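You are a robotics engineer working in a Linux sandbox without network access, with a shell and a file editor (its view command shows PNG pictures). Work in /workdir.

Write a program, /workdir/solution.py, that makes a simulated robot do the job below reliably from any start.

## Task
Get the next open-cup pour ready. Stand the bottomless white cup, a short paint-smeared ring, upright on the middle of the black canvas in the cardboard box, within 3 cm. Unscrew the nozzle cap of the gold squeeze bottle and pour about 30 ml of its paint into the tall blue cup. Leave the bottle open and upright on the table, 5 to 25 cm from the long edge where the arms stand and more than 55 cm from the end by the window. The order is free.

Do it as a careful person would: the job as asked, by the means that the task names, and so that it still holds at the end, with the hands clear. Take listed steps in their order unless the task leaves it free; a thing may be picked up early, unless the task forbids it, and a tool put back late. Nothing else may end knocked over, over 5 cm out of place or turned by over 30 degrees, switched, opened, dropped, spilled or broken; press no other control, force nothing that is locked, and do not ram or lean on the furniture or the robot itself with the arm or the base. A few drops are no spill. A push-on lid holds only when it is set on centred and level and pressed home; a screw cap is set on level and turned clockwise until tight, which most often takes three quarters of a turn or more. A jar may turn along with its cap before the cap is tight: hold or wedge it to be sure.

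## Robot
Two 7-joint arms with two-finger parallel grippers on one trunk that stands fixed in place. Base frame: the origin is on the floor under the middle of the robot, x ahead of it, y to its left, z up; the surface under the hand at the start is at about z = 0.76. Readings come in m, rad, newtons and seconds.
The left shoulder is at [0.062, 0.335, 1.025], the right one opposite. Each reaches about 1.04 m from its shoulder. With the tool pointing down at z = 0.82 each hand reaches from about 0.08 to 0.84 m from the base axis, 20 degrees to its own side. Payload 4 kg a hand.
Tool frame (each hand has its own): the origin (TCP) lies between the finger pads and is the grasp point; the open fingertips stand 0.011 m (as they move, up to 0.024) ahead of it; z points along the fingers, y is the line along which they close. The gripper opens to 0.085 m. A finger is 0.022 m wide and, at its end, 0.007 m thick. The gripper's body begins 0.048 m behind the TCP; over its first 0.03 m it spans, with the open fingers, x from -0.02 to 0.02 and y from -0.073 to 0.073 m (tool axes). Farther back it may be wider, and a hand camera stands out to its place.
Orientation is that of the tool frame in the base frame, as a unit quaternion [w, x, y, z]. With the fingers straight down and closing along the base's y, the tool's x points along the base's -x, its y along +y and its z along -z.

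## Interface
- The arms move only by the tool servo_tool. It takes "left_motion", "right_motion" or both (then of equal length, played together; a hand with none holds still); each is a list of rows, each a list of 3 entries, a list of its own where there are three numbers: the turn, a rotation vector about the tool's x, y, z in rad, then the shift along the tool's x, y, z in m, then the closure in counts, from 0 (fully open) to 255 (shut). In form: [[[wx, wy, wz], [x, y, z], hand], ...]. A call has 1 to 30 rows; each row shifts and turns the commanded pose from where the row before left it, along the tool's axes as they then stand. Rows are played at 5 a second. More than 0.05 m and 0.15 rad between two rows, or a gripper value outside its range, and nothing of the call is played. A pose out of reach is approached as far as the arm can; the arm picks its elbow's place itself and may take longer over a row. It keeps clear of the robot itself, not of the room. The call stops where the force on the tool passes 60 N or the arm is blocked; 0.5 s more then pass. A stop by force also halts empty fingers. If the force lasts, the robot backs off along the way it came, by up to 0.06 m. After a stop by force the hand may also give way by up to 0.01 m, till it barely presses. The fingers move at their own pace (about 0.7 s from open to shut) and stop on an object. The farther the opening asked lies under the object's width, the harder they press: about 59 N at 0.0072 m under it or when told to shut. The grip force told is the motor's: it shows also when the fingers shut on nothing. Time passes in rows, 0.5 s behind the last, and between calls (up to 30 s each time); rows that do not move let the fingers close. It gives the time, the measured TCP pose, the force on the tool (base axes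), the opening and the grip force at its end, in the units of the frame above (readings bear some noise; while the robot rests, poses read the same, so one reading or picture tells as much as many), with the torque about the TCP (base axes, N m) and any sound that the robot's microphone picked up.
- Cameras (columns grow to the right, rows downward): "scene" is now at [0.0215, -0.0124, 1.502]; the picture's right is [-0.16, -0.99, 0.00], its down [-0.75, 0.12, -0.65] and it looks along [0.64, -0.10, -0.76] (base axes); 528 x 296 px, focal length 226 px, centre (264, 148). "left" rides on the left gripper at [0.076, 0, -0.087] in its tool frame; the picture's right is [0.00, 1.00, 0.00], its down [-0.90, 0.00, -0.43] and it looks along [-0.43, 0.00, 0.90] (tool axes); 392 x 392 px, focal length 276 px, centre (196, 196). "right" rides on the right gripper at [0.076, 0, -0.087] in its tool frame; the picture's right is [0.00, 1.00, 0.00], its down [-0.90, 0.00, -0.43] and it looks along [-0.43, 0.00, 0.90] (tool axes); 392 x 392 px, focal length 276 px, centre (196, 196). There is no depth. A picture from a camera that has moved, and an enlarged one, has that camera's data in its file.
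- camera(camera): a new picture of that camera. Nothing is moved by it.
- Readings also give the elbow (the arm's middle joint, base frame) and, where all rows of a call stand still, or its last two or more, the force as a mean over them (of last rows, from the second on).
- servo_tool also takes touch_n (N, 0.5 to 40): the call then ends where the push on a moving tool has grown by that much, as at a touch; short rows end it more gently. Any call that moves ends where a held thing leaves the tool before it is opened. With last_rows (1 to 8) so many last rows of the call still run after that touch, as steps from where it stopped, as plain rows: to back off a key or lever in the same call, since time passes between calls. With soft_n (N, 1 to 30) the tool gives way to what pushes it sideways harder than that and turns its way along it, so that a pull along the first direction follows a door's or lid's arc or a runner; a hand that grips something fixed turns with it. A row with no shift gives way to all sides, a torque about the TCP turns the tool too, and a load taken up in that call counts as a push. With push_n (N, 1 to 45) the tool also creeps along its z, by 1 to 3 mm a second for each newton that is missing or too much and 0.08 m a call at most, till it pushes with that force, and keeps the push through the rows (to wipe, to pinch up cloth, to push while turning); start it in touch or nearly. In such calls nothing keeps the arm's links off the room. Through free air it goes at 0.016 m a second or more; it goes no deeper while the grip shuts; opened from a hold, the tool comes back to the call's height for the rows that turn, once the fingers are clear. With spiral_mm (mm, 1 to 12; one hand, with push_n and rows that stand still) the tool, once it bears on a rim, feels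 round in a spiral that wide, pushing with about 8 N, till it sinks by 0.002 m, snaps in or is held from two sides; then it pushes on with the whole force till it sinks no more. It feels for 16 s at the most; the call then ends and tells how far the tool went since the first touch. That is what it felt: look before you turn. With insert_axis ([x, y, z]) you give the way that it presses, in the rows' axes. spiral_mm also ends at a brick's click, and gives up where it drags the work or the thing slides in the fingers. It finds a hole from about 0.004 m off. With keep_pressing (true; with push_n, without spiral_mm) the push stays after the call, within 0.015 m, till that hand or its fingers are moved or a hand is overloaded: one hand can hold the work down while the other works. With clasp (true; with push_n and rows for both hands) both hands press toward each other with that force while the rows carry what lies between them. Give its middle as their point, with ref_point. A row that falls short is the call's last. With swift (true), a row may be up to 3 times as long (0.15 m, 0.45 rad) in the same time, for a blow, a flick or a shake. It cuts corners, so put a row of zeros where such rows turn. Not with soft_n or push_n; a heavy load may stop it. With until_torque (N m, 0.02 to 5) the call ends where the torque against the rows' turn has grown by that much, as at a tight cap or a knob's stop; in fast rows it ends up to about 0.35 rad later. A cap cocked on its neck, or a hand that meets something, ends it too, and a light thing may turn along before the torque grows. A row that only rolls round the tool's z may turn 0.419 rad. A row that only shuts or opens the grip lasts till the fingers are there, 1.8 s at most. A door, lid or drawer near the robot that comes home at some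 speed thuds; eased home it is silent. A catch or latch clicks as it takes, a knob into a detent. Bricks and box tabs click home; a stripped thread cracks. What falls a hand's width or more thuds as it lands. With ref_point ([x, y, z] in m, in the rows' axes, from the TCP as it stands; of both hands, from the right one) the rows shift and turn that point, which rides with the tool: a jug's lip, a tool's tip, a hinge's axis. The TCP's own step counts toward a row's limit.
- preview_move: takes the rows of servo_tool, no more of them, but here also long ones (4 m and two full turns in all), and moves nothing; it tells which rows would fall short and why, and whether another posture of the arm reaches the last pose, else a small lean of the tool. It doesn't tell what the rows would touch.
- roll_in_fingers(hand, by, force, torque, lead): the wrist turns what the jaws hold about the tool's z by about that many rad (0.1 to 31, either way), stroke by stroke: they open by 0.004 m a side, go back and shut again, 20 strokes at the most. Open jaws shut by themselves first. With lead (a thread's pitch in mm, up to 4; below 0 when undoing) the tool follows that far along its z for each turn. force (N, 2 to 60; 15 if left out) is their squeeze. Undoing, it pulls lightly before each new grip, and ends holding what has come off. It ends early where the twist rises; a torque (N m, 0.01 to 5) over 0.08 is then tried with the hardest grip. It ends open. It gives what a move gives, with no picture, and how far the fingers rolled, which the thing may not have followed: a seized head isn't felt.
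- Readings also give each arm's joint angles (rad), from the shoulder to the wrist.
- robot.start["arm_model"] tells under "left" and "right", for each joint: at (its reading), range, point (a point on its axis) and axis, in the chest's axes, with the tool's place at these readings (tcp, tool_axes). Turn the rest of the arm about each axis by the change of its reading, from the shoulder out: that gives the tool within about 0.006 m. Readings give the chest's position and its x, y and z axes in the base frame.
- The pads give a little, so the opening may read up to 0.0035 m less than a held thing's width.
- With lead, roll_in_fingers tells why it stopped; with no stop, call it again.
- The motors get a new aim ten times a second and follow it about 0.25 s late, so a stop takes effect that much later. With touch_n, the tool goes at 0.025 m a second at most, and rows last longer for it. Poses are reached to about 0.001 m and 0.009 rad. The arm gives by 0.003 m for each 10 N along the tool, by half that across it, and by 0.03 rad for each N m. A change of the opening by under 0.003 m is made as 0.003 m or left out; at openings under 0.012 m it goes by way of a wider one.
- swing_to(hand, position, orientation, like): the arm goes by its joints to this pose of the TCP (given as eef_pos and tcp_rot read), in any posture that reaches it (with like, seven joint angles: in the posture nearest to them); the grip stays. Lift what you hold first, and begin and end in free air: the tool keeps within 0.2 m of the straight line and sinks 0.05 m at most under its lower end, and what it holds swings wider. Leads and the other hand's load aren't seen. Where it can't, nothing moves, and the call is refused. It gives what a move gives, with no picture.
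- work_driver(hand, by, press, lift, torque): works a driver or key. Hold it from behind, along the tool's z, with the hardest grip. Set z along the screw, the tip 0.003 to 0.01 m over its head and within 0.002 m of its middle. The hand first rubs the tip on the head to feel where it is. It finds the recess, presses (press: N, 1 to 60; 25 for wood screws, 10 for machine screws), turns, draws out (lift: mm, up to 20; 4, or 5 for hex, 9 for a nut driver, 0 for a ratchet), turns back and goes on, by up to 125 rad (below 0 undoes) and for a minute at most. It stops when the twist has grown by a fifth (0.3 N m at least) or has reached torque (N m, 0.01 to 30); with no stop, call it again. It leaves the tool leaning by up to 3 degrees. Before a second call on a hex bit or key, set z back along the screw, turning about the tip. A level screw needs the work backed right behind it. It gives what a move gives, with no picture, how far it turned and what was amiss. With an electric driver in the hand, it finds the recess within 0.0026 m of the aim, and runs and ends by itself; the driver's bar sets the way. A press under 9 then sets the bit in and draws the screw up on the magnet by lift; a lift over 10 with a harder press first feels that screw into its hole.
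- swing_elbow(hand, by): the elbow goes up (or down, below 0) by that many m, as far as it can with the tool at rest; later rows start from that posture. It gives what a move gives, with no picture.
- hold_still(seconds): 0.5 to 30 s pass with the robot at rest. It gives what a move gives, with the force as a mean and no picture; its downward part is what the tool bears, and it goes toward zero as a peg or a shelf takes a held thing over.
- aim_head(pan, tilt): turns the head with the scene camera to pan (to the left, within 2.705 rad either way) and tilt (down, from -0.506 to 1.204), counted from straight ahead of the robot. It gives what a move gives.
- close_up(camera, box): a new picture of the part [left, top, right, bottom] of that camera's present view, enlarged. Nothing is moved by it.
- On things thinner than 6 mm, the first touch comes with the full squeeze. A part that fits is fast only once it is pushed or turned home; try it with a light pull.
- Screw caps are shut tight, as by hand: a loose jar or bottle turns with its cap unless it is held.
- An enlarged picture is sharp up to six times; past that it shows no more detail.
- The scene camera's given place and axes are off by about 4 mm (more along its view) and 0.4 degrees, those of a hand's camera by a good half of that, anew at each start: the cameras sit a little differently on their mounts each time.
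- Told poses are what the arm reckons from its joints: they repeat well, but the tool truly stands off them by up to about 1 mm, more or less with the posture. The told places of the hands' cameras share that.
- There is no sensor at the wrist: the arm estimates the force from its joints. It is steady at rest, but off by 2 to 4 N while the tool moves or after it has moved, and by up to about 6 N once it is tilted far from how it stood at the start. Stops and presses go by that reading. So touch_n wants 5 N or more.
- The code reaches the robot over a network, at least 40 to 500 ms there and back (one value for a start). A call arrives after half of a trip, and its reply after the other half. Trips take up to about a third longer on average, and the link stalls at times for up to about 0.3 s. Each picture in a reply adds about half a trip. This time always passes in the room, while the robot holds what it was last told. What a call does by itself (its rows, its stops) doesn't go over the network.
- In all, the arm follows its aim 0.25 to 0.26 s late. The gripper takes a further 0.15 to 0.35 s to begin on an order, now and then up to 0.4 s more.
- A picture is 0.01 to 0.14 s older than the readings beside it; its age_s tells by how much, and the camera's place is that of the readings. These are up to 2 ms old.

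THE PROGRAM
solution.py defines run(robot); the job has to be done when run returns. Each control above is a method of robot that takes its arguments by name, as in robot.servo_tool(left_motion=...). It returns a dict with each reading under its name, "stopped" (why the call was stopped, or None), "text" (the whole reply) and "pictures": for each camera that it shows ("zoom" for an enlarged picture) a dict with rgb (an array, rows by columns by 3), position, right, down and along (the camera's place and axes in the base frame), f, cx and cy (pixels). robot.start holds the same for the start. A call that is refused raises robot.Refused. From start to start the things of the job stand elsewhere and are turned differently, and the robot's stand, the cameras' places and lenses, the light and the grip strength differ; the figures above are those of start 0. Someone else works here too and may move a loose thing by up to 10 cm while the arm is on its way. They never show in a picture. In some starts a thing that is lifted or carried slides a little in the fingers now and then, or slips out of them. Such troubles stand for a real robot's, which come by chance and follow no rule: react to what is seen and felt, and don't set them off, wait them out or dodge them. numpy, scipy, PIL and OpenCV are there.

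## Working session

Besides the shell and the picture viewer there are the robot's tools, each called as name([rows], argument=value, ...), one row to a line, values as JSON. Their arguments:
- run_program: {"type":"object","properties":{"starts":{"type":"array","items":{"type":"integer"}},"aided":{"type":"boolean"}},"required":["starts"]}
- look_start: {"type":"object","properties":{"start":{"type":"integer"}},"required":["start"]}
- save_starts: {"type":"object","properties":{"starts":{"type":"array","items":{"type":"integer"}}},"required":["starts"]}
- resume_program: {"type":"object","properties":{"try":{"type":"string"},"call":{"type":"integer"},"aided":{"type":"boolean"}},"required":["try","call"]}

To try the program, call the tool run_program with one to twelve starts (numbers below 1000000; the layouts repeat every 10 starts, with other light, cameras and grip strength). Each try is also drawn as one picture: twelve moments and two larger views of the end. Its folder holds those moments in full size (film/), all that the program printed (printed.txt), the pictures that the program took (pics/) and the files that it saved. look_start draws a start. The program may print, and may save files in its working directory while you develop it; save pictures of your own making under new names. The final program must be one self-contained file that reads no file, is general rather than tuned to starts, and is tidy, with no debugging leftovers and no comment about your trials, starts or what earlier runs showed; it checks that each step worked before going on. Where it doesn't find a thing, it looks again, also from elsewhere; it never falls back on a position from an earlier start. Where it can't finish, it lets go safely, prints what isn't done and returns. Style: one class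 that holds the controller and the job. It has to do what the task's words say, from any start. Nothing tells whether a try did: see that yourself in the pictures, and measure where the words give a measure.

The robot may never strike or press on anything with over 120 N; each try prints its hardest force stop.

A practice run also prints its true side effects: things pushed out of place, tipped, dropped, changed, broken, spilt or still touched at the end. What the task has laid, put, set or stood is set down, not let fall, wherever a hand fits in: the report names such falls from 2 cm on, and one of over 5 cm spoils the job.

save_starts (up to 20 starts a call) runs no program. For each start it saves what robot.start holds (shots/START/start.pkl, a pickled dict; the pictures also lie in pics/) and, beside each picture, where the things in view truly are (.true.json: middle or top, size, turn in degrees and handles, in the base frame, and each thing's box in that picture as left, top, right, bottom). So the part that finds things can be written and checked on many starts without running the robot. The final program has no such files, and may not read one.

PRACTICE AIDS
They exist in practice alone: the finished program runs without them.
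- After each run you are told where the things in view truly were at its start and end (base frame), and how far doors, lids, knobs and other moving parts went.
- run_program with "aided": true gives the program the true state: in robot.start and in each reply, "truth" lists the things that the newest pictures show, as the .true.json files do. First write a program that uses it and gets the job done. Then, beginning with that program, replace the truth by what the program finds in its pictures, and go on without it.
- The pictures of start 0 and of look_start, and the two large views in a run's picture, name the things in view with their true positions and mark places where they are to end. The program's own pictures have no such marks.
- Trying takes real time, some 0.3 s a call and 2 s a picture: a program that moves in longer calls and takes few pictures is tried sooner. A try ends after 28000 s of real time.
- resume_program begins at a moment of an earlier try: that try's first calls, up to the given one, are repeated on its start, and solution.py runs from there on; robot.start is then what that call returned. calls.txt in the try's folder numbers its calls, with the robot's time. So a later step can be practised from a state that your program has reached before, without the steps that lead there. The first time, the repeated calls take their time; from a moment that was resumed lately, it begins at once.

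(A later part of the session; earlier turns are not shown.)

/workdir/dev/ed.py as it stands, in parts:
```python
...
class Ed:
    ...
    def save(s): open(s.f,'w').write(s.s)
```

```bash
cd /workdir && sed -n 1,420p solution.py
```

```text
"""Prepares an open-cup pour: ring on the canvas, 30 ml of gold paint in the blue cup."""
import math
from contextlib import suppress

import cv2
import numpy as np
from scipy.ndimage import gaussian_filter1d, map_coordinates, maximum_filter, median_filter
from scipy.optimize import least_squares
from scipy.spatial.transform import Rotation

UP = np.array([0.0, 0.0, 1.0])

# The things, in m. A profile lists (height, radius) from the foot up.
TABLE, SLAB, TABLE_LENGTH = 0.76, 0.03, 1.8
CANVAS_TOP, CANVAS_SIDE, CANVAS_DEPTH = 0.849, 0.296, 0.044
BOX_TOP, BOX_LEAN = 1.0, 0.11
RING = ((0.0, 0.0329), (0.039, 0.0288))
CUP = ((0.0, 0.0305), (0.11, 0.0446))
CUP_INSIDE = ((0.001, 0.0295), (0.11, 0.0435))
BOTTLE = ((0.002, 0.0255), (0.117, 0.026), (0.138, 0.017))
BULK = {"ring": (0.034, 0.04), "cup": (0.045, 0.11), "bottle": (0.027, 0.192), "cap": (0.019, 0.047),
        "stray thing": (0.04, 0.05)}
RING_WIDTH, BOTTLE_WIDTH, CAP_WIDTH = 0.061, 0.0515, 0.037
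CAP_FOOT, MOUTH, NECK = 0.145, 0.158, 0.0155

# Height of the TCP over a thing's foot when it is gripped, and the opening with which the fingers come to it.
RING_GRIP, BOTTLE_GRIP, CAP_GRIP = 0.0265, 0.075, 0.0235
OPEN, AROUND_BOTTLE, AROUND_CAP = 0.0852, 0.075, 0.06
FROM_ABOVE = {"ring": (RING_GRIP, RING_WIDTH, OPEN), "cap": (CAP_GRIP, CAP_WIDTH, AROUND_CAP),
              "bottle": (CAP_FOOT + CAP_GRIP, CAP_WIDTH, AROUND_CAP)}
AHEAD = 0.0067  # slanting fingers meet a thing's axis this far beyond the TCP
MOST_SLIDE = 0.012

# The pour: amounts in ml, the flow in ml a second, tilts in degrees. A puddle lists (share of the cup's floor, amount).
DOSE, ENOUGH, STREAM, FLOW = 30.0, 28.7, 23.0, 2.0
PUDDLE = ((0.0, 0.0), (0.7, 8.0), (0.85, 11.5), (1.0, 16.0))
MENISCUS = 0.0011
WATCH = (0.115, 0.39)  # how far beside the cup's foot and over it the watching camera stands
DRY_TILT, REST_TILT, FULL_TILT = 50, 60, 120

# The robot.
SIDE = {"left": 1, "right": -1}
SHOULDER = {"left": np.array([0.06, 0.332, 1.025]), "right": np.array([0.06, -0.332, 1.025])}
UPPER_ARM, FOREARM, HAND = 0.421, 0.314, 0.309
JOINT_LIMITS = np.array([3.05, 2.2, 3.05, 2.53, 3.05, 2.04, 3.05])
CAMERA = np.array([0.076, 0.0, -0.087])
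ALOFT = 1.12
SLANT = 12  # degrees by which the hand is turned from its arm at the canvas, so that the wrist need not flip
POSTS = (((0.0, 0.0), 0.06, 1.6), ((0.06, 0.33), 0.055, 1.08), ((0.06, -0.33), 0.055, 1.08))


class PourSetup:
    """The controller and the job. A pose is (position, axes); a failed step raises RuntimeError."""

    def __init__(self, robot):
        self.robot = robot
        self.state = robot.start
        self.closure = {"left": 0, "right": 0}
        self.held = {"left": None, "right": None}
        self.parked = {"left": False, "right": False}
        self.places = {}
        self.views, self.head_error = {}, np.zeros(3)
        self.edge = self.edge_slope = self.left_end = self.wall = self.canvas = self.pitch = None
        self.slant, self.ring_in_box = SLANT, False
        self.slide, self.mouth, self.capped = 0.0, np.array([MOUTH - BOTTLE_GRIP, 0, 0]), True
        self.cap, self.empty = "tight", None
        self.poured, self.tilt = 0.0, REST_TILT

    # ---------------------------------------------------------------- moving

    def call(self, control, **arguments):
        try:
            reply = getattr(self.robot, control)(**arguments)
        except self.robot.Refused as refusal:
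            raise RuntimeError(f"{control} was refused: {refusal}") from refusal
        if reply.get("left_eef_pos") is not None:
            self.state = reply
        return reply

    def pose(self, hand):
        w, x, y, z = self.state[hand + "_tcp_rot"]
        return np.array(self.state[hand + "_eef_pos"]), Rotation.from_quat([x, y, z, w]).as_matrix()

    @staticmethod
    def axes(heading, pitch=0.0, roll=0.0):
        """Tool axes for fingers that point along a heading and pitch down, camera on top (degrees)."""
        level = np.array([[0, 0, 1], [0, -1, 0], [1, 0, 0]])
        return (Rotation.from_euler("ZY", [heading, pitch], degrees=True).as_matrix() @ level
                @ Rotation.from_euler("z", roll, degrees=True).as_matrix())

    @staticmethod
    def between(start, end, step, turn):
        """Evenly spaced poses that lead from one pose to another."""
        twist = Rotation.from_matrix(start[1].T @ end[1]).as_rotvec()
        count = max(1, math.ceil(np.linalg.norm(end[0] - start[0]) / step), math.ceil(np.linalg.norm(twist) / turn))
        return [(start[0] + (end[0] - start[0]) * k / count,
                 start[1] @ Rotation.from_rotvec(twist * k / count).as_matrix()) for k in range(1, count + 1)]

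    def filled(self, poses):
        """The poses of a way, with more between those that lie far apart."""
        return poses[:1] + [pose for pair in zip(poses, poses[1:]) for pose in self.between(*pair, 0.08, 0.5)]

    def play(self, hand, poses, step=0.035, turn=0.12, **options):
        """Moves through the poses; returns why the move was stopped, or None."""
        rows, now = [], self.pose(hand)
        for goal in poses:
            for position, axes in self.between(now, goal, step, turn):
                twist = Rotation.from_matrix(now[1].T @ axes).as_rotvec()
                rows.append([twist.tolist(), (now[1].T @ (position - now[0])).tolist(), self.closure[hand]])
                now = position, axes
        self.parked[hand] = False
        for first in range(0, len(rows), 30):
            stopped = self.call("servo_tool", **{hand + "_motion": rows[first:first + 30]}, **options)["stopped"]
            if stopped:
                return stopped
        return None

    def move(self, hand, *poses, step=0.035, turn=0.12):
        """Moves through the poses and checks that the hand has arrived with what it holds."""
        stopped = self.play(hand, poses, step, turn)
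        self.check_hold(hand)
        if self.miss(hand, poses[-1]) > 0.005 and not stopped:
            self.raise_elbow(hand, 0.0)
            stopped = self.play(hand, poses[-1:], step, turn)
        if self.miss(hand, poses[-1]) > 0.008:
            raise RuntimeError(f"the {hand} hand did not get where it should ({stopped or 'it fell short'})")

    def miss(self, hand, goal):
        position, axes = self.pose(hand)
        return max(np.linalg.norm(position - goal[0]), 0.15 * Rotation.from_matrix(axes.T @ goal[1]).magnitude())

    def raised(self, hand, height):
        position, axes = self.pose(hand)
        return np.r_[position[:2], max(height, position[2])], axes

    def swing(self, hand, goal, joints=None, halvings=2):
        """Goes to a pose by the joints, into the posture with the elbow up; in two halves if no way is found."""
        if joints is None:
            joints = np.clip(self.posture(hand, goal)[0], -JOINT_LIMITS, JOINT_LIMITS)
        x, y, z, w = Rotation.from_matrix(goal[1]).as_quat().tolist()
        self.parked[hand] = False
        with suppress(RuntimeError):
            self.call("swing_to", hand=hand, position=goal[0].tolist(), orientation=[w, x, y, z], like=joints.tolist())
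        self.check_hold(hand)
        if self.miss(hand, goal) > 0.01:
            if not halvings:
                raise RuntimeError(f"the {hand} arm did not finish its swing")
            midway = (joints + self.state[hand + "_joint angles"]) / 2
            position, axes = self.pose_at(hand, midway)
            self.swing(hand, (self.lifted(position[:2], max(position[2], ALOFT)), axes), midway, halvings - 1)
            self.swing(hand, goal, joints, halvings - 1)

    def raise_elbow(self, hand, slack=0.03):
        sag = self.posture(hand, self.pose(hand))[1][2] - self.state[hand + "_elbow"][2]
        if sag > slack + 0.005:
            self.call("swing_elbow", hand=hand, by=min(float(sag), 0.4))

    def grip(self, hand, opening):
        """Drives the fingers to an opening and returns the one at which they come to rest."""
        self.closure[hand] = int(np.clip(round((OPEN - opening) / OPEN * 255), 0, 255))
        reached = math.inf
        for _ in range(4):
            self.call("servo_tool", **{hand + "_motion": [[[0, 0, 0], [0, 0, 0], self.closure[hand]]]})
            before, reached = reached, self.state[hand + "_opening"]
            arrived = abs(reached - opening) < 0.001 and self.state[hand + "_grip_force"] < 0.6
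            if arrived or abs(reached - before) < 0.001:
                break
        return reached

    def take(self, hand, thing, width, squeeze):
        """Shuts the fingers on a thing of this width and checks that they press on it."""
        wide = self.state[hand + "_opening"]
        opening = self.grip(hand, width - squeeze)
        if not width - squeeze < opening < width + 0.006 or self.state[hand + "_grip_force"] < 2:
            self.grip(hand, wide)
            raise RuntimeError(f"the fingers missed the {thing}")
        self.held[hand] = thing, opening
        self.places.pop(thing, None)

    def check_hold(self, hand):
        if self.held[hand]:
            thing, opening = self.held[hand]
            if self.state[hand + "_opening"] < opening - 0.006 or self.state[hand + "_grip_force"] < 0.6:
                self.held[hand] = None
                raise RuntimeError(f"the {thing} slipped out of the fingers")

    def set_down(self, hand, goal, slack=0.02):
        """Feels its way down to the pose until what the hand holds stands, which may be `slack` sooner."""
        position, axes = goal
        if self.pose(hand)[0][2] > position[2] + slack + 0.025:
            self.move(hand, (position + (slack + 0.015) * UP, axes), step=0.02)
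        before = math.inf
        for _ in range(4):
            self.play(hand, [(position - 0.006 * UP, axes)], step=0.004, touch_n=6)
            self.check_hold(hand)
            height = self.pose(hand)[0][2] - position[2]
            if height < 0.003 or (height < slack and before - height < 0.003):
                return
            before = height
        self.places["stray thing"] = position[:2]
        self.move(hand, self.raised(hand, position[2] + height + 0.02), step=0.01)
        raise RuntimeError(f"the {self.held[hand][0]} did not come to stand")

    def release(self, hand, opening):
        thing, self.held[hand] = self.held[hand][0], None
        self.places[thing] = self.pose(hand)[0][:2]
        self.grip(hand, opening)

    def lift_clear(self, hand):
        """Lifts a hand above everything, drawing it in where the arm is stretched."""
        high, axes = self.raised(hand, ALOFT)
        wrist = high - HAND * axes[:, 2] - SHOULDER[hand]
        spare = math.sqrt(max(0.69 ** 2 - wrist[2] ** 2, 0.0)) / np.linalg.norm(wrist[:2])
        high[:2] -= wrist[:2] * max(0.0, 1 - spare)
        if self.miss(hand, (high, axes)) > 0.005:
            self.move(hand, (high, axes))

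    def park(self, hand):
        """Takes an empty hand to its own side, out of the head camera's way."""
        if self.parked[hand] or self.held[hand]:
            return
        if self.state[hand + "_opening"] < AROUND_CAP - 0.003:
            self.grip(hand, AROUND_BOTTLE)
        self.lift_clear(hand)
        if hand == "left":
            self.swing(hand, (np.array([0.38, 0.46, 1.15]), self.axes(-70, 35)))
        else:
            self.swing(hand, (np.array([0.42, -0.48, 1.15]), self.axes(70)))
        self.parked[hand] = True

    # -------------------------------------------------------------- planning

    @staticmethod
    def posture(hand, pose):
        """Joint angles and elbow for a pose with the elbow up, and how far the wrist is from the shoulder."""
        position, axes = pose
        arm = position - HAND * axes[:, 2] - SHOULDER[hand]
        reach = np.linalg.norm(arm)
        span = np.clip(reach, 0.15, UPPER_ARM + FOREARM - 1e-4)
        swivel = math.atan2(arm[1], arm[0])
        bend = math.acos((span ** 2 - UPPER_ARM ** 2 - FOREARM ** 2) / (2 * UPPER_ARM * FOREARM))
        lift = math.acos(arm[2] / reach) - math.atan2(FOREARM * math.sin(bend), UPPER_ARM + FOREARM * math.cos(bend))
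        wrist = Rotation.from_euler("ZY", [swivel, lift + bend]).as_matrix().T @ axes @ np.diag([-1, -1, 1])
        flex = math.acos(np.clip(wrist[2, 2], -1, 1))
        rolls = np.array([math.atan2(wrist[1, 2], wrist[0, 2]), math.atan2(wrist[2, 1], -wrist[2, 0])])
        if axes[2, 2] > -0.87 and (hand == "right" or abs(rolls[1]) > math.pi / 2):
            flex, rolls = -flex, rolls - np.copysign(math.pi, rolls)
        joints = np.array([-SIDE[hand] * swivel, lift, 0, bend, SIDE[hand] * rolls[0], flex, SIDE[hand] * rolls[1]])
        elbow = SHOULDER[hand] + Rotation.from_euler("ZY", [swivel, lift]).apply(UPPER_ARM * UP)
        return joints, elbow, reach

    def pose_at(self, hand, joints):
        """The pose that joint angles give."""
        model = self.robot.start["arm_model"][hand]
        position, axes = np.array(model["tcp"]), np.array(model["tool_axes"]).T
        for angle, at, point, axis in list(zip(joints, model["at"], model["point"], model["axis"]))[::-1]:
            turn = Rotation.from_rotvec((angle - at) * np.array(axis)).as_matrix()
            position, axes = point + turn @ (position - point), turn @ axes
        return position + self.state["chest position"], axes

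    def body(self, hand, pose, opening=OPEN):
        """Spheres (x, y, z, radius) that cover the hand, the forearm and, at its width, the bottle."""
        half = opening / 2
        parts = [(0, 0, -0.085, 0.04), (0, 0, -0.13, 0.04), (0, 0, -0.19, 0.046), (0, 0, -0.25, 0.047),
                 (*CAMERA, 0.022)]
        for sign in (1, -1):
            parts += [(0, sign * (half + 0.004), 0.006, 0.013), (0, sign * (half + 0.011), -0.022, 0.014),
                      (0, sign * (half + 0.014), -0.055, 0.02), (0.065, sign * 0.025, -0.155, 0.028)]
        if opening == BOTTLE_WIDTH:
            parts += [(-0.058, 0, 0, 0.03), (-0.02, 0, 0, 0.027), (0.03, 0, 0, 0.027), (0.07, 0, 0, 0.02)]
        parts = np.array(parts, float)
        parts[:, :3] = pose[0] + parts[:, :3] @ pose[1].T
        forearm = np.linspace(pose[0] - HAND * pose[1][:, 2], self.posture(hand, pose)[1], 5)
        return np.vstack([parts, np.column_stack([forearm, np.full(5, 0.05)])])

    def depth(self, points):
        """Distance from the table's front edge."""
        points = np.asarray(points)
        return (points[..., 0] - self.edge - self.edge_slope * points[..., 1]) / math.hypot(1, self.edge_slope)

    def on_table(self, depth, y):
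        return np.stack(np.broadcast_arrays(self.edge + self.edge_slope * y + depth, y), -1)

    def stands(self):
        """Places on the table where a thing may be stood: along the front edge, well away from both ends."""
        ys = np.arange(max(self.left_end - TABLE_LENGTH + 0.75, -0.45), self.left_end - 0.1, 0.03)
        return [self.on_table(depth, y) for depth in (0.09, 0.12, 0.15, 0.18, 0.21) for y in ys]

    def room(self, hand, poses, opening=OPEN, skip=(), other=None):
        """The least margin, in m, that the poses leave to obstacles and to the arm's limits."""
        margin = 1.0
        for pose in poses:
            joints, _, reach = self.posture(hand, pose)
            slack = JOINT_LIMITS - np.abs(joints)
            slack[5] += 0.25  # the elbow swings out to spare the wrist
            margin = min(margin, 0.25 * slack.min(), 1.5 * (0.728 - reach))
            if margin < 0:
                return margin
        spheres = np.vstack([self.body(hand, pose, opening) for pose in poses])
        centres, radii = spheres[:, :3], spheres[:, 3]
        posts = [(xy, BULK[name][0], TABLE + BULK[name][1]) for name, xy in self.places.items() if name not in skip]
        gaps = [(np.linalg.norm(centres[:, :2] - xy, axis=1) - radius, top) for xy, radius, top in [*posts, *POSTS]]
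        wall = self.wall - BOX_LEAN * (centres[:, 2].clip(TABLE, BOX_TOP) - TABLE)
        for aside, top in gaps + [(wall - self.depth(centres), BOX_TOP)]:
            margin = min(margin, (np.hypot(aside.clip(0), (centres[:, 2] - top).clip(0)) - radii).min())
        if other is not None:
            apart = np.linalg.norm(centres[:, None] - other[:, :3], axis=2) - radii[:, None] - other[:, 3]
            margin = min(margin, apart.min())
        return margin

    @staticmethod
    def ranked(options, enough=0.04):
        """The choices of (margin, cost, choice) that have room, best first: margin counts up to a comfortable one."""
        options = [option for option in options if option[0] > 0.003]
        return [option[2] for option in sorted(options, key=lambda option: option[1] - min(option[0], enough))]

    # ---------------------------------------------------------------- seeing

    def picture(self, control, camera, **arguments):
        picture = self.call(control, camera=camera, **arguments)["pictures"]["zoom" if arguments else camera]
        return {**picture, "position": picture["position"] - self.head_error * (camera == "scene")}

    def look(self, camera):
        self.views[camera] = self.picture("camera", camera)
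        return self.views[camera]

    def zoom(self, camera, points):
        """A new, enlarged picture of the part of a camera's last view that holds the points."""
        size = np.array(self.views[camera]["rgb"].shape[1::-1])
        pixels = self.project(self.views[camera], points)
        low, high = pixels.min(0), pixels.max(0)
        extent = size * np.clip(((high - low) / size).max(), 1 / 6, 1)
        corner = np.clip((low + high - extent) / 2, 0, size - extent)
        return self.picture("close_up", camera, box=[int(value) for value in (*corner, *(corner + extent))])

    def trim_head(self, error):
        """Takes out the error by which the head camera misplaced a thing that a hand has then found."""
        if np.linalg.norm(error) < 0.025:
            self.head_error[:2] += error
            self.edge -= error[0]
            self.places["cup"] = self.places["cup"] - error

    @staticmethod
    def project(picture, points):
        rays = np.asarray(points) - picture["position"]
        scale = picture["f"] / np.maximum(rays @ picture["along"], 0.01)
        return np.stack([picture["cx"] + scale * (rays @ picture["right"]),
                         picture["cy"] + scale * (rays @ picture["down"])], -1)

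    @staticmethod
    def sample(image, pixels):
        return map_coordinates(image, [pixels[..., 1] - 0.5, pixels[..., 0] - 0.5], order=1, cval=np.nan)

    @staticmethod
    def blueness(picture):
        rgb = cv2.GaussianBlur(picture["rgb"].astype(np.float32), (0, 0), 0.7)
        return (rgb[..., 2] - rgb[..., 0]) / (rgb[..., 2] + rgb[..., 0] + 30)

    @staticmethod
    def brightness(picture, channel):
        return np.log(cv2.GaussianBlur(picture["rgb"][..., channel].astype(np.float32), (0, 0), 0.7) + 20)

    @staticmethod
    def lifted(xy, z):
        xy = np.asarray(xy, float)
        return np.concatenate([xy, np.full(xy.shape[:-1] + (1,), z)], -1)

    def circle(self, xy, z, radius, count=48):
        angles = np.linspace(0, 2 * np.pi, count, endpoint=False)
        return self.lifted(np.asarray(xy)[:2] + radius * np.column_stack([np.cos(angles), np.sin(angles)]), z)

    def solid(self, xy, profile, foot=TABLE):
        return np.vstack([self.circle(xy, foot + height, radius) for height, radius in profile])

    def outline(self, picture, points):
        pixels = self.project(picture, points)
        return pixels[cv2.convexHull(pixels.astype(np.float32), returnPoints=False)[:, 0]]

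    @staticmethod
    def outside(polygons, pixels):
        """How far pixels lie outside the overlap of convex polygons, and the outward normals there."""
        corners = np.vstack(polygons)
        sides = np.vstack([np.roll(polygon, -1, 0) - polygon for polygon in polygons])
        normals = sides[:, ::-1] * [1, -1] / (np.linalg.norm(sides, axis=1, keepdims=True) + 1e-9)
        distances = pixels @ normals.T - (corners * normals).sum(1)
        return distances.max(1), normals[distances.argmax(1)]

    def border(self, polygons, count=80):
        """Points along the border of the overlap of convex polygons, with their outward normals."""
        points = []
        for polygon in polygons:
            loop = np.vstack([polygon, polygon[:1]])
            run = np.r_[0, np.cumsum(np.linalg.norm(np.diff(loop, axis=0), axis=1))]
            stations = (np.arange(count) + 0.5) * run[-1] / count
            points.append(np.column_stack([np.interp(stations, run, loop[:, k]) for k in (0, 1)]))
        points = np.vstack(points)
        distances, normals = self.outside(polygons, points)
        return points[distances < 0.05], normals[distances < 0.05]

    def fit(self, image, model, guess, reach, contrast, hidden=None):
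        """Fits a model's outline to where the image falls off outward, searching `reach` pixels to each side.

        Returns the model's values and the share of the visible outline that lies on such an edge.
        """
        values, share = np.array(guess, float), 0.0
        for span in np.maximum(3.0, reach / np.array([1, 2, 3])):
            points, normals = self.border(model(values))
            run = np.linspace(-span, span, 4 * int(span) + 1)
            profiles = self.sample(image, points[:, None] + run[:, None] * normals[:, None])
            seen = ~np.isnan(profiles).any(1)
            if hidden is not None:
                seen &= ~hidden(points)
            if seen.sum() < max(12, 0.35 * len(points)):
                return values, 0.0
            falls = -6.3 * gaussian_filter1d(profiles[seen], 2.5, axis=1, order=1, mode="nearest")
            edges = (points[seen] + run[falls.argmax(1), None] * normals[seen])[falls.max(1) > contrast]
            if len(edges) < 10:
                return values, 0.0
            result = least_squares(lambda v: self.outside(model(v), edges)[0], values, loss="cauchy",
                                   f_scale=max(0.7, span / 8), x_scale=0.001, max_nfev=15)
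```

run_program(starts=[410,411,412,413,414,415,416,417,418,419])

```text
start 410: the program ran to its end; ended at 260 s after 163 calls; force stops 0; side effects: none; picture: runs/041_start410/film.png
truly, at the start (base frame, m): bottomless plastic cup middle [0.386, 0.329, 0.779], turned -85.0 degrees; wet black canvas middle [0.918, 0.047, 0.827], turned -48.0 degrees; gold paint bottle middle [0.437, -0.163, 0.839], turned 24.0 degrees; blue rinsing cup middle [0.44, 0.029, 0.815], turned -139.0 degrees; table front edge top [0.405, -0.15, 0.76], turned -90.0 degrees; gold paint bottle nozzle cap middle [0.437, -0.163, 0.928], turned 24.0 degrees
truly, at the end (base frame, m): bottomless plastic cup middle [0.92, 0.049, 0.868], turned -54.0 degrees; wet black canvas middle [0.918, 0.047, 0.827], turned -46.0 degrees; gold paint bottle middle [0.418, -0.092, 0.839], turned 45.0 degrees; blue rinsing cup middle [0.44, 0.029, 0.815], turned -139.0 degrees; table front edge top [0.405, -0.15, 0.76], turned -90.0 degrees; black paint bottle nozzle cap middle [0.7, -0.502, 0.978], turned -105.0 degrees; black paint bottle middle [0.7, -0.502, 0.864], turned -105.0 degrees; white mixing cup middle [0.65, -0.61, 0.808], turned -90.0 degrees
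truly, parts that move: paint spinner turns from 0 (shut) to 360 (open) degrees: -0 at the start, -0 to 1.5 on the way, 1.5 at the end
The blue cup holds about 29 ml.
The job is done.

start 411: the program ran to its end; ended at 333 s after 174 calls; force stops 0; side effects: none; picture: runs/041_start411/film.png
truly, at the start (base frame, m): bottomless plastic cup middle [0.442, 0.029, 0.779], turned 128.0 degrees; wet black canvas middle [0.917, -0.053, 0.827], turned -48.0 degrees; gold paint bottle middle [0.447, -0.452, 0.839], turned 21.0 degrees; blue rinsing cup middle [0.371, -0.135, 0.815], turned 165.0 degrees; table front edge top [0.405, -0.25, 0.76], turned -90.0 degrees; gold paint bottle nozzle cap middle [0.447, -0.452, 0.928], turned 21.0 degrees
truly, at the end (base frame, m): bottomless plastic cup middle [0.916, -0.048, 0.868], turned 172.0 degrees; wet black canvas middle [0.917, -0.054, 0.827], turned -48.0 degrees; gold paint bottle middle [0.427, -0.239, 0.839], turned 44.0 degrees; blue rinsing cup middle [0.371, -0.135, 0.815], turned 165.0 degrees; table front edge top [0.405, -0.25, 0.76], turned -90.0 degrees; black paint bottle nozzle cap middle [0.7, -0.609, 0.978], turned -105.0 degrees; black paint bottle middle [0.7, -0.609, 0.864], turned -105.0 degrees
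truly, parts that move: paint spinner turns from 0 (shut) to 360 (open) degrees: -0 at the start, -0.7 to -0 on the way, -0.7 at the end
The blue cup holds about 30 ml.
The job is done.

start 412: the program ran to its end; ended at 298 s after 156 calls; force stops 0; side effects: none; picture: runs/041_start412/film.png
truly, at the start (base frame, m): bottomless plastic cup middle [0.467, 0.422, 0.779], turned -177.0 degrees; wet black canvas middle [0.917, -0.003, 0.827], turned -48.0 degrees; gold paint bottle middle [0.458, -0.101, 0.839], turned 74.0 degrees; blue rinsing cup middle [0.322, 0.12, 0.815], turned -85.0 degrees; table front edge top [0.405, -0.2, 0.76], turned -90.0 degrees; gold paint bottle nozzle cap middle [0.458, -0.101, 0.928], turned 74.0 degrees
truly, at the end (base frame, m): bottomless plastic cup middle [0.917, -0.005, 0.868], turned -162.0 degrees; wet black canvas middle [0.918, -0.003, 0.827], turned -48.0 degrees; gold paint bottle middle [0.46, 0.088, 0.839], turned 64.0 degrees; blue rinsing cup middle [0.322, 0.12, 0.815], turned -85.0 degrees; table front edge top [0.405, -0.2, 0.76], turned -90.0 degrees; black paint bottle nozzle cap middle [0.7, -0.457, 0.978], turned -105.0 degrees; black paint bottle middle [0.7, -0.457, 0.864], turned -105.0 degrees; gold paint bottle nozzle cap middle [0.432, 0.239, 0.783], turned 15.0 degrees
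truly, parts that move: paint spinner turns from 0 (shut) to 360 (open) degrees: -0 at the start, -0.1 to -0 on the way, -0.1 at the end
The blue cup holds about 29 ml.
The job is done.

start 413: the program ran to its end; ended at 293 s after 161 calls; force stops 0; side effects: none; picture: runs/041_start413/film.png
truly, at the start (base frame, m): bottomless plastic cup middle [0.384, 0.336, 0.779], turned 76.0 degrees; wet black canvas middle [0.918, 0.047, 0.827], turned -48.0 degrees; gold paint bottle middle [0.362, -0.232, 0.839], turned 98.0 degrees; blue rinsing cup middle [0.388, 0.067, 0.815], turned 172.0 degrees; table front edge top [0.405, -0.15, 0.76], turned -90.0 degrees; gold paint bottle nozzle cap middle [0.362, -0.232, 0.928], turned 98.0 degrees; black paint bottle middle [0.661, -0.45, 0.864], turned -105.0 degrees
truly, at the end (base frame, m): bottomless plastic cup middle [0.917, 0.047, 0.868], turned 112.0 degrees; wet black canvas middle [0.917, 0.046, 0.827], turned -49.0 degrees; gold paint bottle middle [0.423, -0.208, 0.839], turned 106.0 degrees; blue rinsing cup middle [0.388, 0.067, 0.815], turned 172.0 degrees; table front edge top [0.405, -0.15, 0.76], turned -90.0 degrees; black paint bottle nozzle cap middle [0.661, -0.45, 0.978], turned -105.0 degrees; black paint bottle middle [0.661, -0.45, 0.864], turned -105.0 degrees; white mixing cup middle [0.65, -0.61, 0.808], turned -90.0 degrees
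truly, parts that move: paint spinner turns from 0 (shut) to 360 (open) degrees: -0 at the start, -1.6 to -0 on the way, -1.4 at the end
The blue cup holds about 29 ml.
The job is done.

start 414: the program ran to its end; ended at 314 s after 176 calls; force stops 0; side effects: none; picture: runs/041_start414/film.png
truly, at the start (base frame, m): bottomless plastic cup middle [0.554, 0.163, 0.779], turned -152.0 degrees; wet black canvas middle [0.967, -0.003, 0.827], turned -48.0 degrees; gold paint bottle middle [0.404, -0.318, 0.839], turned -131.0 degrees; blue rinsing cup middle [0.38, -0.013, 0.815], turned -179.0 degrees; table front edge top [0.455, -0.2, 0.76], turned -90.0 degrees; gold paint bottle nozzle cap middle [0.404, -0.318, 0.928], turned -131.0 degrees
truly, at the end (base frame, m): bottomless plastic cup middle [0.963, -0.006, 0.868], turned -171.0 degrees; wet black canvas middle [0.967, -0.004, 0.827], turned -49.0 degrees; gold paint bottle middle [0.48, -0.096, 0.839], turned -135.0 degrees; blue rinsing cup middle [0.38, -0.013, 0.815], turned -179.0 degrees; table front edge top [0.455, -0.2, 0.76], turned -90.0 degrees; black paint bottle nozzle cap middle [0.75, -0.448, 0.978], turned -105.0 degrees; black paint bottle middle [0.75, -0.448, 0.864], turned -105.0 degrees
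truly, parts that move: paint spinner turns from 0 (shut) to 360 (open) degrees: -0 at the start, -1.2 to -0 on the way, -1.2 at the end
The blue cup holds about 31 ml.
The job is done.

start 415: the program ran to its end; ended at 280 s after 180 calls; force stops 0; side effects: none; picture: runs/041_start415/film.png
truly, at the start (base frame, m): bottomless plastic cup middle [0.288, 0.269, 0.779], turned -170.0 degrees; wet black canvas middle [0.868, -0.053, 0.827], turned -48.0 degrees; gold paint bottle middle [0.413, -0.493, 0.839], turned 146.0 degrees; blue rinsing cup middle [0.359, -0.11, 0.815], turned -48.0 degrees; table front edge top [0.355, -0.25, 0.76], turned -90.0 degrees; gold paint bottle nozzle cap middle [0.413, -0.493, 0.928], turned 146.0 degrees; black paint bottle nozzle cap middle [0.692, -0.55, 0.978], turned -105.0 degrees
truly, at the end (base frame, m): bottomless plastic cup middle [0.867, -0.053, 0.868], turned -111.0 degrees; wet black canvas middle [0.868, -0.053, 0.827], turned -48.0 degrees; gold paint bottle middle [0.379, -0.241, 0.839], turned 171.0 degrees; blue rinsing cup middle [0.359, -0.11, 0.815], turned -48.0 degrees; table front edge top [0.355, -0.25, 0.76], turned -90.0 degrees; black paint bottle nozzle cap middle [0.692, -0.55, 0.978], turned -105.0 degrees; black paint bottle middle [0.692, -0.55, 0.864], turned -105.0 degrees
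truly, parts that move: paint spinner turns from 0 (shut) to 360 (open) degrees: -0 at the start, -0 to 0.1 on the way, 0.1 at the end
place_ring: the ring is no longer where it was
The blue cup holds about 29 ml.
The job is done.

start 416: the program ran to its end; ended at 272 s after 156 calls; force stops 0; side effects: none; picture: runs/041_start416/film.png
truly, at the start (base frame, m): bottomless plastic cup middle [0.449, 0.114, 0.779], turned -105.0 degrees; wet black canvas middle [0.868, 0.047, 0.827], turned -48.0 degrees; gold paint bottle middle [0.341, -0.166, 0.839], turned 20.0 degrees; blue rinsing cup middle [0.261, 0.194, 0.815], turned 112.0 degrees; table front edge top [0.355, -0.15, 0.76], turned -90.0 degrees; gold paint bottle nozzle cap middle [0.341, -0.166, 0.928], turned 20.0 degrees; black paint bottle nozzle cap middle [0.65, -0.494, 0.978], turned -105.0 degrees
truly, at the end (base frame, m): bottomless plastic cup middle [0.869, 0.049, 0.868], turned -142.0 degrees; wet black canvas middle [0.867, 0.046, 0.827], turned -49.0 degrees; gold paint bottle middle [0.374, -0.12, 0.839], turned 30.0 degrees; blue rinsing cup middle [0.261, 0.194, 0.815], turned 112.0 degrees; table front edge top [0.355, -0.15, 0.76], turned -90.0 degrees; black paint bottle nozzle cap middle [0.65, -0.494, 0.978], turned -105.0 degrees; black paint bottle middle [0.65, -0.494, 0.864], turned -105.0 degrees; white mixing cup middle [0.6, -0.61, 0.808], turned -90.0 degrees
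truly, parts that move: paint spinner turns from 0 (shut) to 360 (open) degrees: -0 at the start, -0.9 to -0 on the way, -0.9 at the end
The blue cup holds about 29 ml.
The job is done.

start 417: the program ran to its end; ended at 312 s after 165 calls; force stops 0; side effects: none; picture: runs/041_start417/film.png
truly, at the start (base frame, m): bottomless plastic cup middle [0.311, 0.228, 0.779], turned 114.0 degrees; wet black canvas middle [0.918, 0.047, 0.827], turned -48.0 degrees; gold paint bottle middle [0.503, 0.001, 0.839], turned 133.0 degrees; blue rinsing cup middle [0.33, 0.336, 0.815], turned 85.0 degrees; table front edge top [0.405, -0.15, 0.76], turned -90.0 degrees; gold paint bottle nozzle cap middle [0.503, 0.001, 0.928], turned 133.0 degrees; black paint bottle nozzle cap middle [0.7, -0.36, 0.978], turned -105.0 degrees; black paint bottle middle [0.7, -0.36, 0.864], turned -105.0 degrees
truly, at the end (base frame, m): bottomless plastic cup middle [0.912, 0.045, 0.868], turned 37.0 degrees; wet black canvas middle [0.918, 0.047, 0.827], turned -47.0 degrees; gold paint bottle middle [0.428, 0.028, 0.839], turned 158.0 degrees; blue rinsing cup middle [0.33, 0.336, 0.815], turned 85.0 degrees; table front edge top [0.405, -0.15, 0.76], turned -90.0 degrees; black paint bottle nozzle cap middle [0.7, -0.36, 0.978], turned -105.0 degrees; black paint bottle middle [0.7, -0.36, 0.864], turned -105.0 degrees; white mixing cup middle [0.65, -0.61, 0.808], turned -90.0 degrees
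truly, parts that move: paint spinner turns from 0 (shut) to 360 (open) degrees: -0 at the start, -0 to 0.3 on the way, 0.3 at the end
The blue cup holds about 29 ml.
The job is done.

start 418: the program ran to its end; ended at 250 s after 160 calls; force stops 0; side effects: none; picture: runs/041_start418/film.png
truly, at the start (base frame, m): bottomless plastic cup middle [0.406, 0.308, 0.779], turned 42.0 degrees; wet black canvas middle [0.867, -0.003, 0.827], turned -48.0 degrees; gold paint bottle middle [0.356, -0.217, 0.839], turned 89.0 degrees; blue rinsing cup middle [0.315, -0.016, 0.815], turned 110.0 degrees; table front edge top [0.355, -0.2, 0.76], turned -90.0 degrees; gold paint bottle nozzle cap middle [0.356, -0.217, 0.928], turned 89.0 degrees; black paint bottle nozzle cap middle [0.65, -0.531, 0.978], turned -105.0 degrees
truly, at the end (base frame, m): bottomless plastic cup middle [0.87, -0.006, 0.868], turned 75.0 degrees; wet black canvas middle [0.868, -0.003, 0.827], turned -47.0 degrees; gold paint bottle middle [0.377, -0.157, 0.839], turned 105.0 degrees; blue rinsing cup middle [0.315, -0.016, 0.815], turned 110.0 degrees; table front edge top [0.355, -0.2, 0.76], turned -90.0 degrees; black paint bottle nozzle cap middle [0.65, -0.531, 0.978], turned -105.0 degrees; black paint bottle middle [0.65, -0.531, 0.864], turned -105.0 degrees; white mixing cup middle [0.6, -0.66, 0.808], turned -90.0 degrees
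truly, parts that move: paint spinner turns from 0 (shut) to 360 (open) degrees: -0 at the start, -0 to 0.7 on the way, 0.7 at the end
The blue cup holds about 30 ml.
The job is done.

start 419: the program ran to its end; ended at 296 s after 180 calls; force stops 0; side effects: none; picture: runs/041_start419/film.png
truly, at the start (base frame, m): bottomless plastic cup middle [0.463, 0.165, 0.779], turned 156.0 degrees; wet black canvas middle [0.868, 0.047, 0.827], turned -48.0 degrees; gold paint bottle middle [0.33, -0.369, 0.839], turned 70.0 degrees; blue rinsing cup middle [0.456, -0.128, 0.815], turned -1.0 degrees; table front edge top [0.355, -0.15, 0.76], turned -90.0 degrees; black paint bottle nozzle cap middle [0.562, -0.45, 0.978], turned -105.0 degrees; gold paint bottle nozzle cap middle [0.33, -0.369, 0.928], turned 70.0 degrees; black paint bottle middle [0.562, -0.45, 0.864], turned -105.0 degrees; white mixing cup middle [0.6, -0.61, 0.808], turned -90.0 degrees; cardboard splash box middle [0.847, 0.075, 0.871], turned -90.0 degrees; paint spinner middle [0.85, 0.05, 0.795], turned to -0.0 degrees (shut 0.0, open 360.0); turquoise paint bottle nozzle cap middle [0.802, -0.51, 0.928], turned -102.0 degrees
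truly, at the end (base frame, m): bottomless plastic cup middle [0.867, 0.042, 0.868], turned 128.0 degrees; wet black canvas middle [0.868, 0.047, 0.827], turned -48.0 degrees; gold paint bottle middle [0.314, -0.15, 0.839], turned 75.0 degrees; blue rinsing cup middle [0.456, -0.128, 0.815], turned -1.0 degrees; table front edge top [0.355, -0.15, 0.76], turned -90.0 degrees; black paint bottle nozzle cap middle [0.562, -0.45, 0.978], turned -105.0 degrees; black paint bottle middle [0.562, -0.45, 0.864], turned -105.0 degrees; white mixing cup middle [0.6, -0.61, 0.808], turned -90.0 degrees; turquoise paint bottle nozzle cap middle [0.802, -0.51, 0.928], turned -102.0 degrees
truly, parts that move: paint spinner turns from 0 (shut) to 360 (open) degrees: -0 at the start, -0.3 to -0 on the way, -0.3 at the end
The blue cup holds about 30 ml.
The job is done.
```

```bash
cd /workdir && python - <<'E'
import numpy as np
# start: ring end, canvas end, bottle end, strip centre
d={410:((0.92,0.049),(0.918,0.047),(0.418,-0.092),(0.405,-0.15)),
411:((0.916,-0.048),(0.917,-0.054),(0.427,-0.239),(0.405,-0.25)),
412:((0.917,-0.005),(0.918,-0.003),(0.46,0.088),(0.405,-0.2)),
413:((0.917,0.047),(0.917,0.046),(0.423,-0.208),(0.405,-0.15)),
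414:((0.963,-0.006),(0.967,-0.004),(0.48,-0.096),(0.455,-0.2)),
415:((0.867,-0.053),(0.868,-0.053),(0.379,-0.241),(0.355,-0.25)),
416:((0.869,0.049),(0.867,0.046),(0.374,-0.12),(0.355,-0.15)),
417:((0.912,0.045),(0.918,0.047),(0.428,0.028),(0.405,-0.15)),
418:((0.87,-0.006),(0.868,-0.003),(0.377,-0.157),(0.355,-0.2)),
419:((0.867,0.042),(0.868,0.047),(0.314,-0.15),(0.355,-0.15))}
for k,(r,c,b,s) in d.items():
    print(k,"ring off %.1f cm"%(100*np.hypot(r[0]-c[0],r[1]-c[1])),"bottle vs marked place dx %.1f dy %.1f cm"%(100*(b[0]-s[0]),100*(b[1]-s[1])))
E
ls runs/041_start415 runs/041_start415/film; for s in 410 411 412 413 414 415 416 417 418 419; do echo "== $s"; cat runs/041_start$s/printed.txt; done
python - <<'E'
from PIL import Image
ims=[Image.open(f'/workdir/runs/041_start{s}/film.png') for s in range(410,420)]
print(ims[0].size)
E
```

```text
410 ring off 0.3 cm bottle vs marked place dx 1.3 dy 5.8 cm
411 ring off 0.6 cm bottle vs marked place dx 2.2 dy 1.1 cm
412 ring off 0.2 cm bottle vs marked place dx 5.5 dy 28.8 cm
413 ring off 0.1 cm bottle vs marked place dx 1.8 dy -5.8 cm
414 ring off 0.4 cm bottle vs marked place dx 2.5 dy 10.4 cm
415 ring off 0.1 cm bottle vs marked place dx 2.4 dy 0.9 cm
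416 ring off 0.4 cm bottle vs marked place dx 1.9 dy 3.0 cm
417 ring off 0.6 cm bottle vs marked place dx 2.3 dy 17.8 cm
418 ring off 0.4 cm bottle vs marked place dx 2.2 dy 4.3 cm
419 ring off 0.5 cm bottle vs marked place dx -4.1 dy 0.0 cm
runs/041_start415:
calls.txt
film
film.png
pics
printed.txt
solution.py

runs/041_start415/film:
00_0s.png
01_28s.png
02_32s.png
03_43s.png
04_63s.png
05_86s.png
06_99s.png
07_121s.png
08_172s.png
09_196s.png
10_247s.png
11_280s.png
== 410
The blue cup holds about 29 ml.
The job is done.
== 411
The blue cup holds about 30 ml.
The job is done.
== 412
The blue cup holds about 29 ml.
The job is done.
== 413
The blue cup holds about 29 ml.
The job is done.
== 414
The blue cup holds about 31 ml.
The job is done.
== 415
place_ring: the ring is no longer where it was
The blue cup holds about 29 ml.
The job is done.
== 416
The blue cup holds about 29 ml.
The job is done.
== 417
The blue cup holds about 29 ml.
The job is done.
== 418
The blue cup holds about 30 ml.
The job is done.
== 419
The blue cup holds about 30 ml.
The job is done.
(1280, 1000)
```

View /workdir/runs/041_start415/film.png

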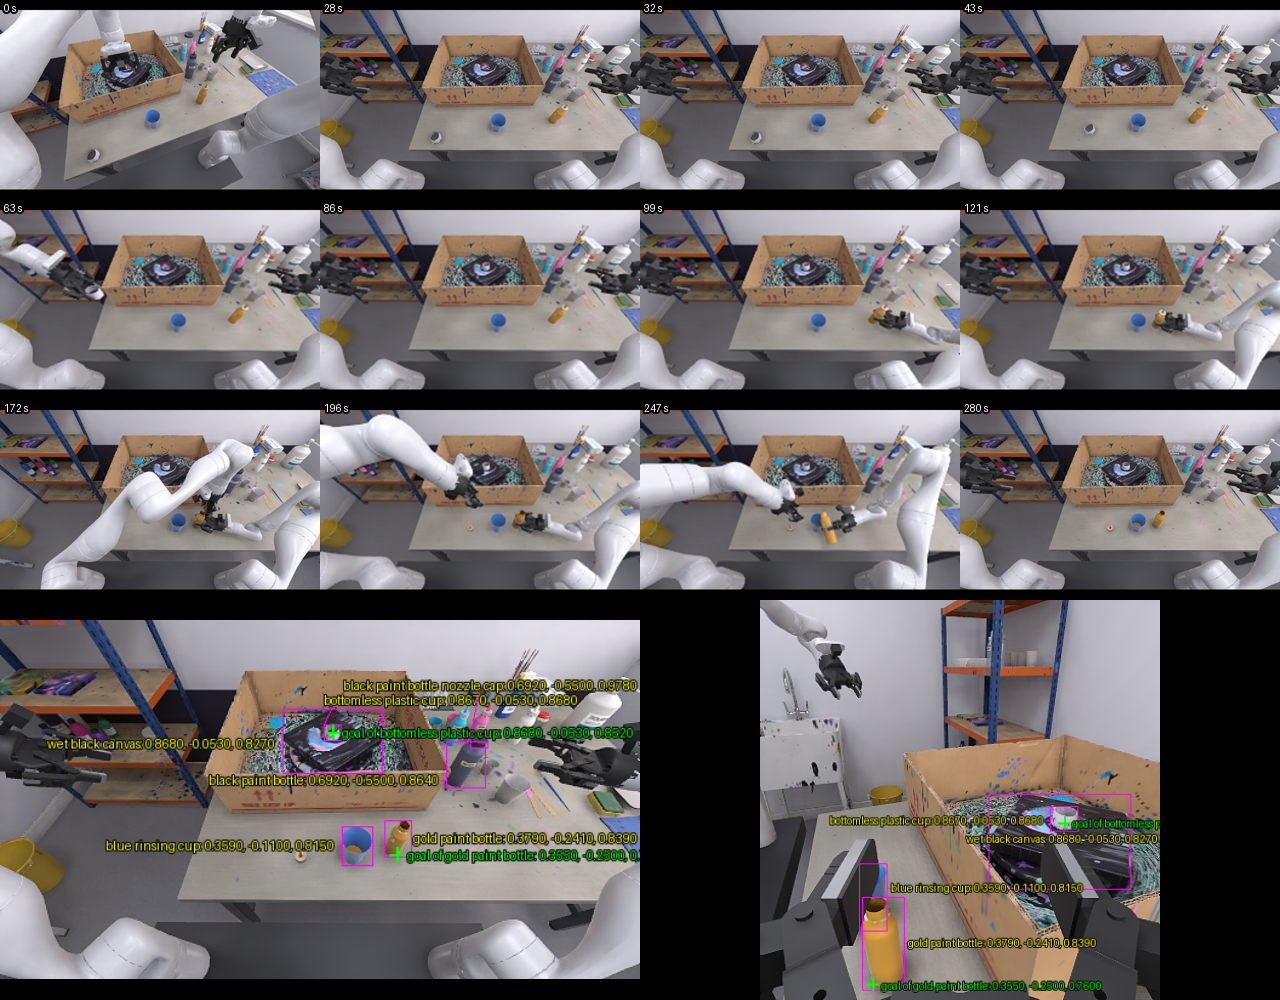

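```bash
cd /workdir && python - <<'E'
from PIL import Image, ImageDraw
import glob
tiles=[]
for s in range(410,420):
    f=sorted(glob.glob(f'runs/041_start{s}/film/*.png'))[-1]
    im=Image.open(f).convert('RGB'); w,h=im.size
    im=im.crop((int(w*0.2),int(h*0.1),int(w*0.8),int(h*0.95))).resize((480,382),Image.LANCZOS)
    ImageDraw.Draw(im).text((4,4),str(s),fill=(255,0,0))
    tiles.append(im)
M=Image.new('RGB',(480*4,382*3))
for i,t in enumerate(tiles): M.paste(t,((i%4)*480,(i//4)*382))
M.save('dev/ends_410_419.png')
E
cmp solution.py dev/solution_v10_ok.py && cmp solution.py runs/041_start415/solution.py && echo unchanged
```

```text
unchanged
```

View /workdir/dev/ends_410_419.png

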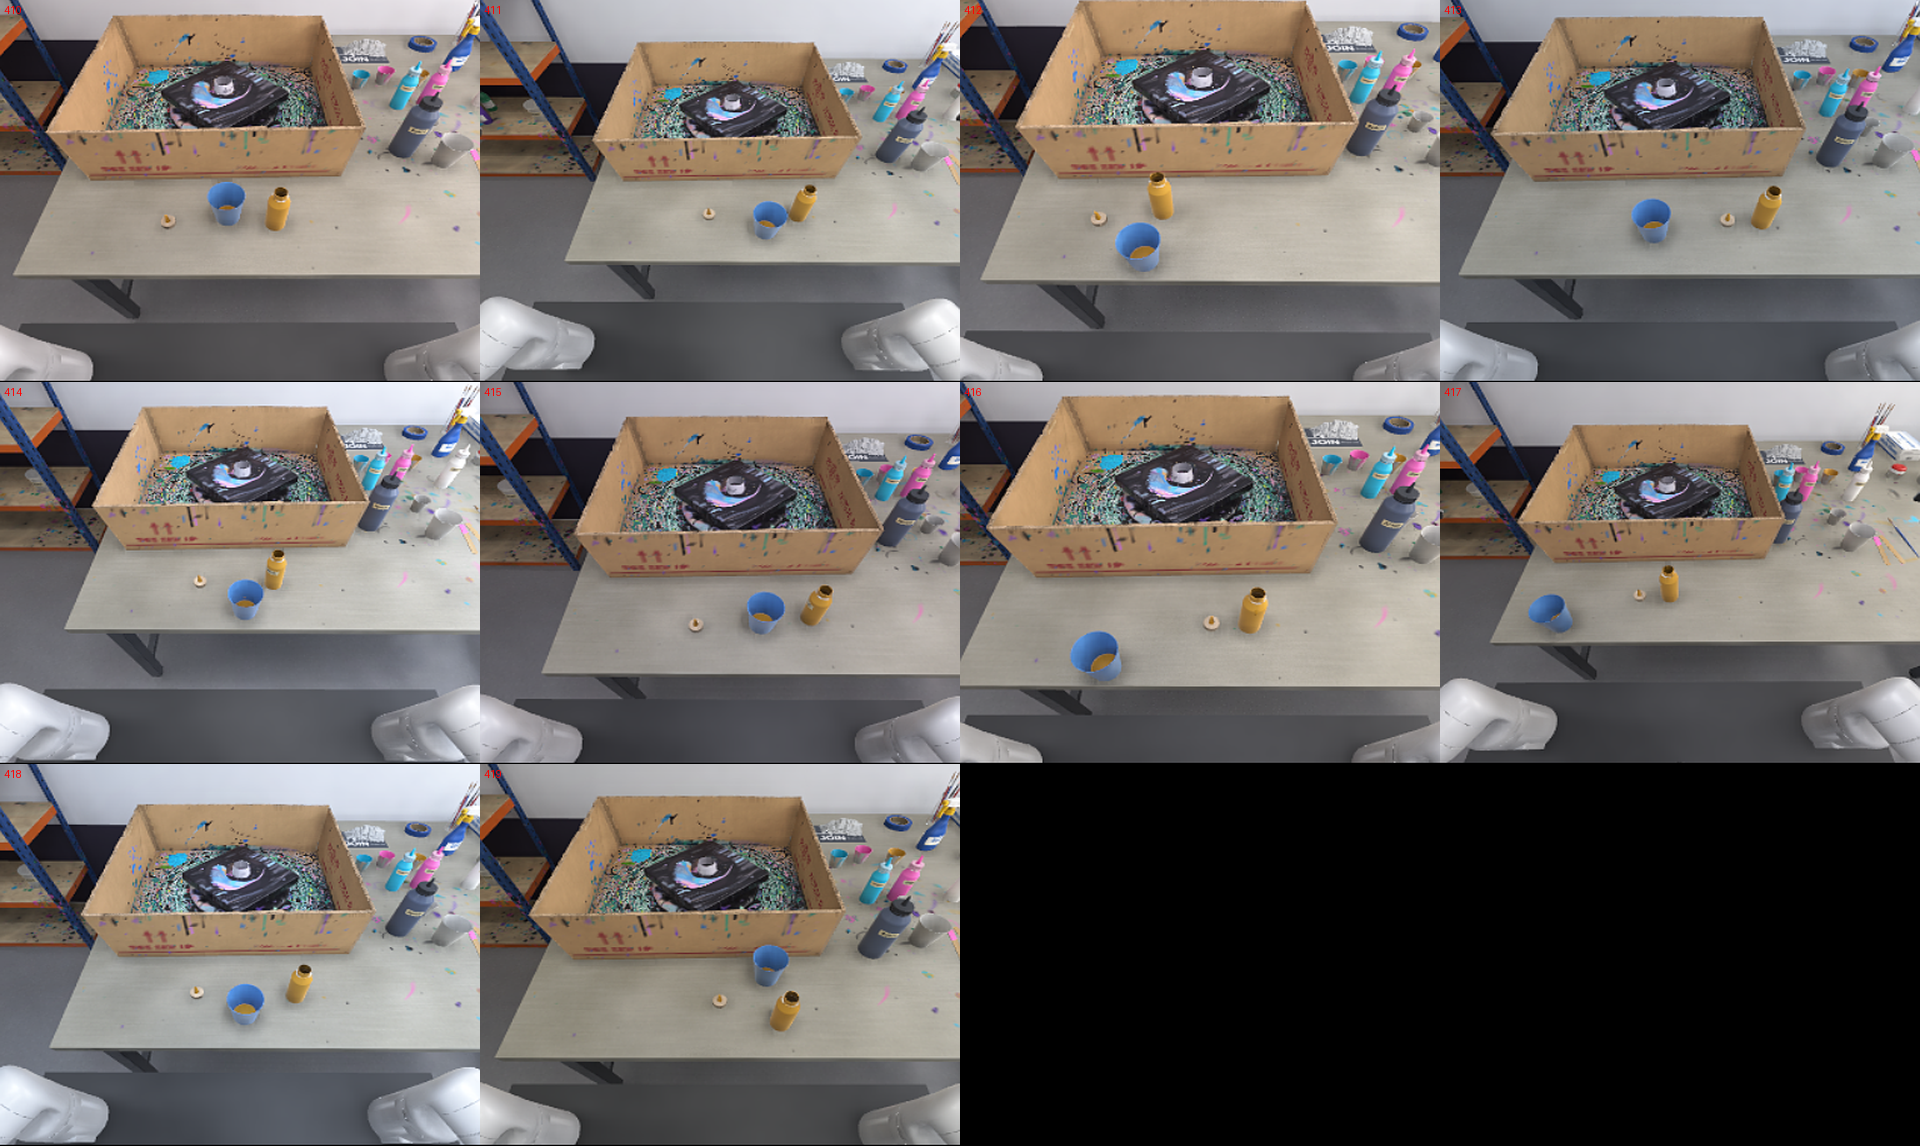

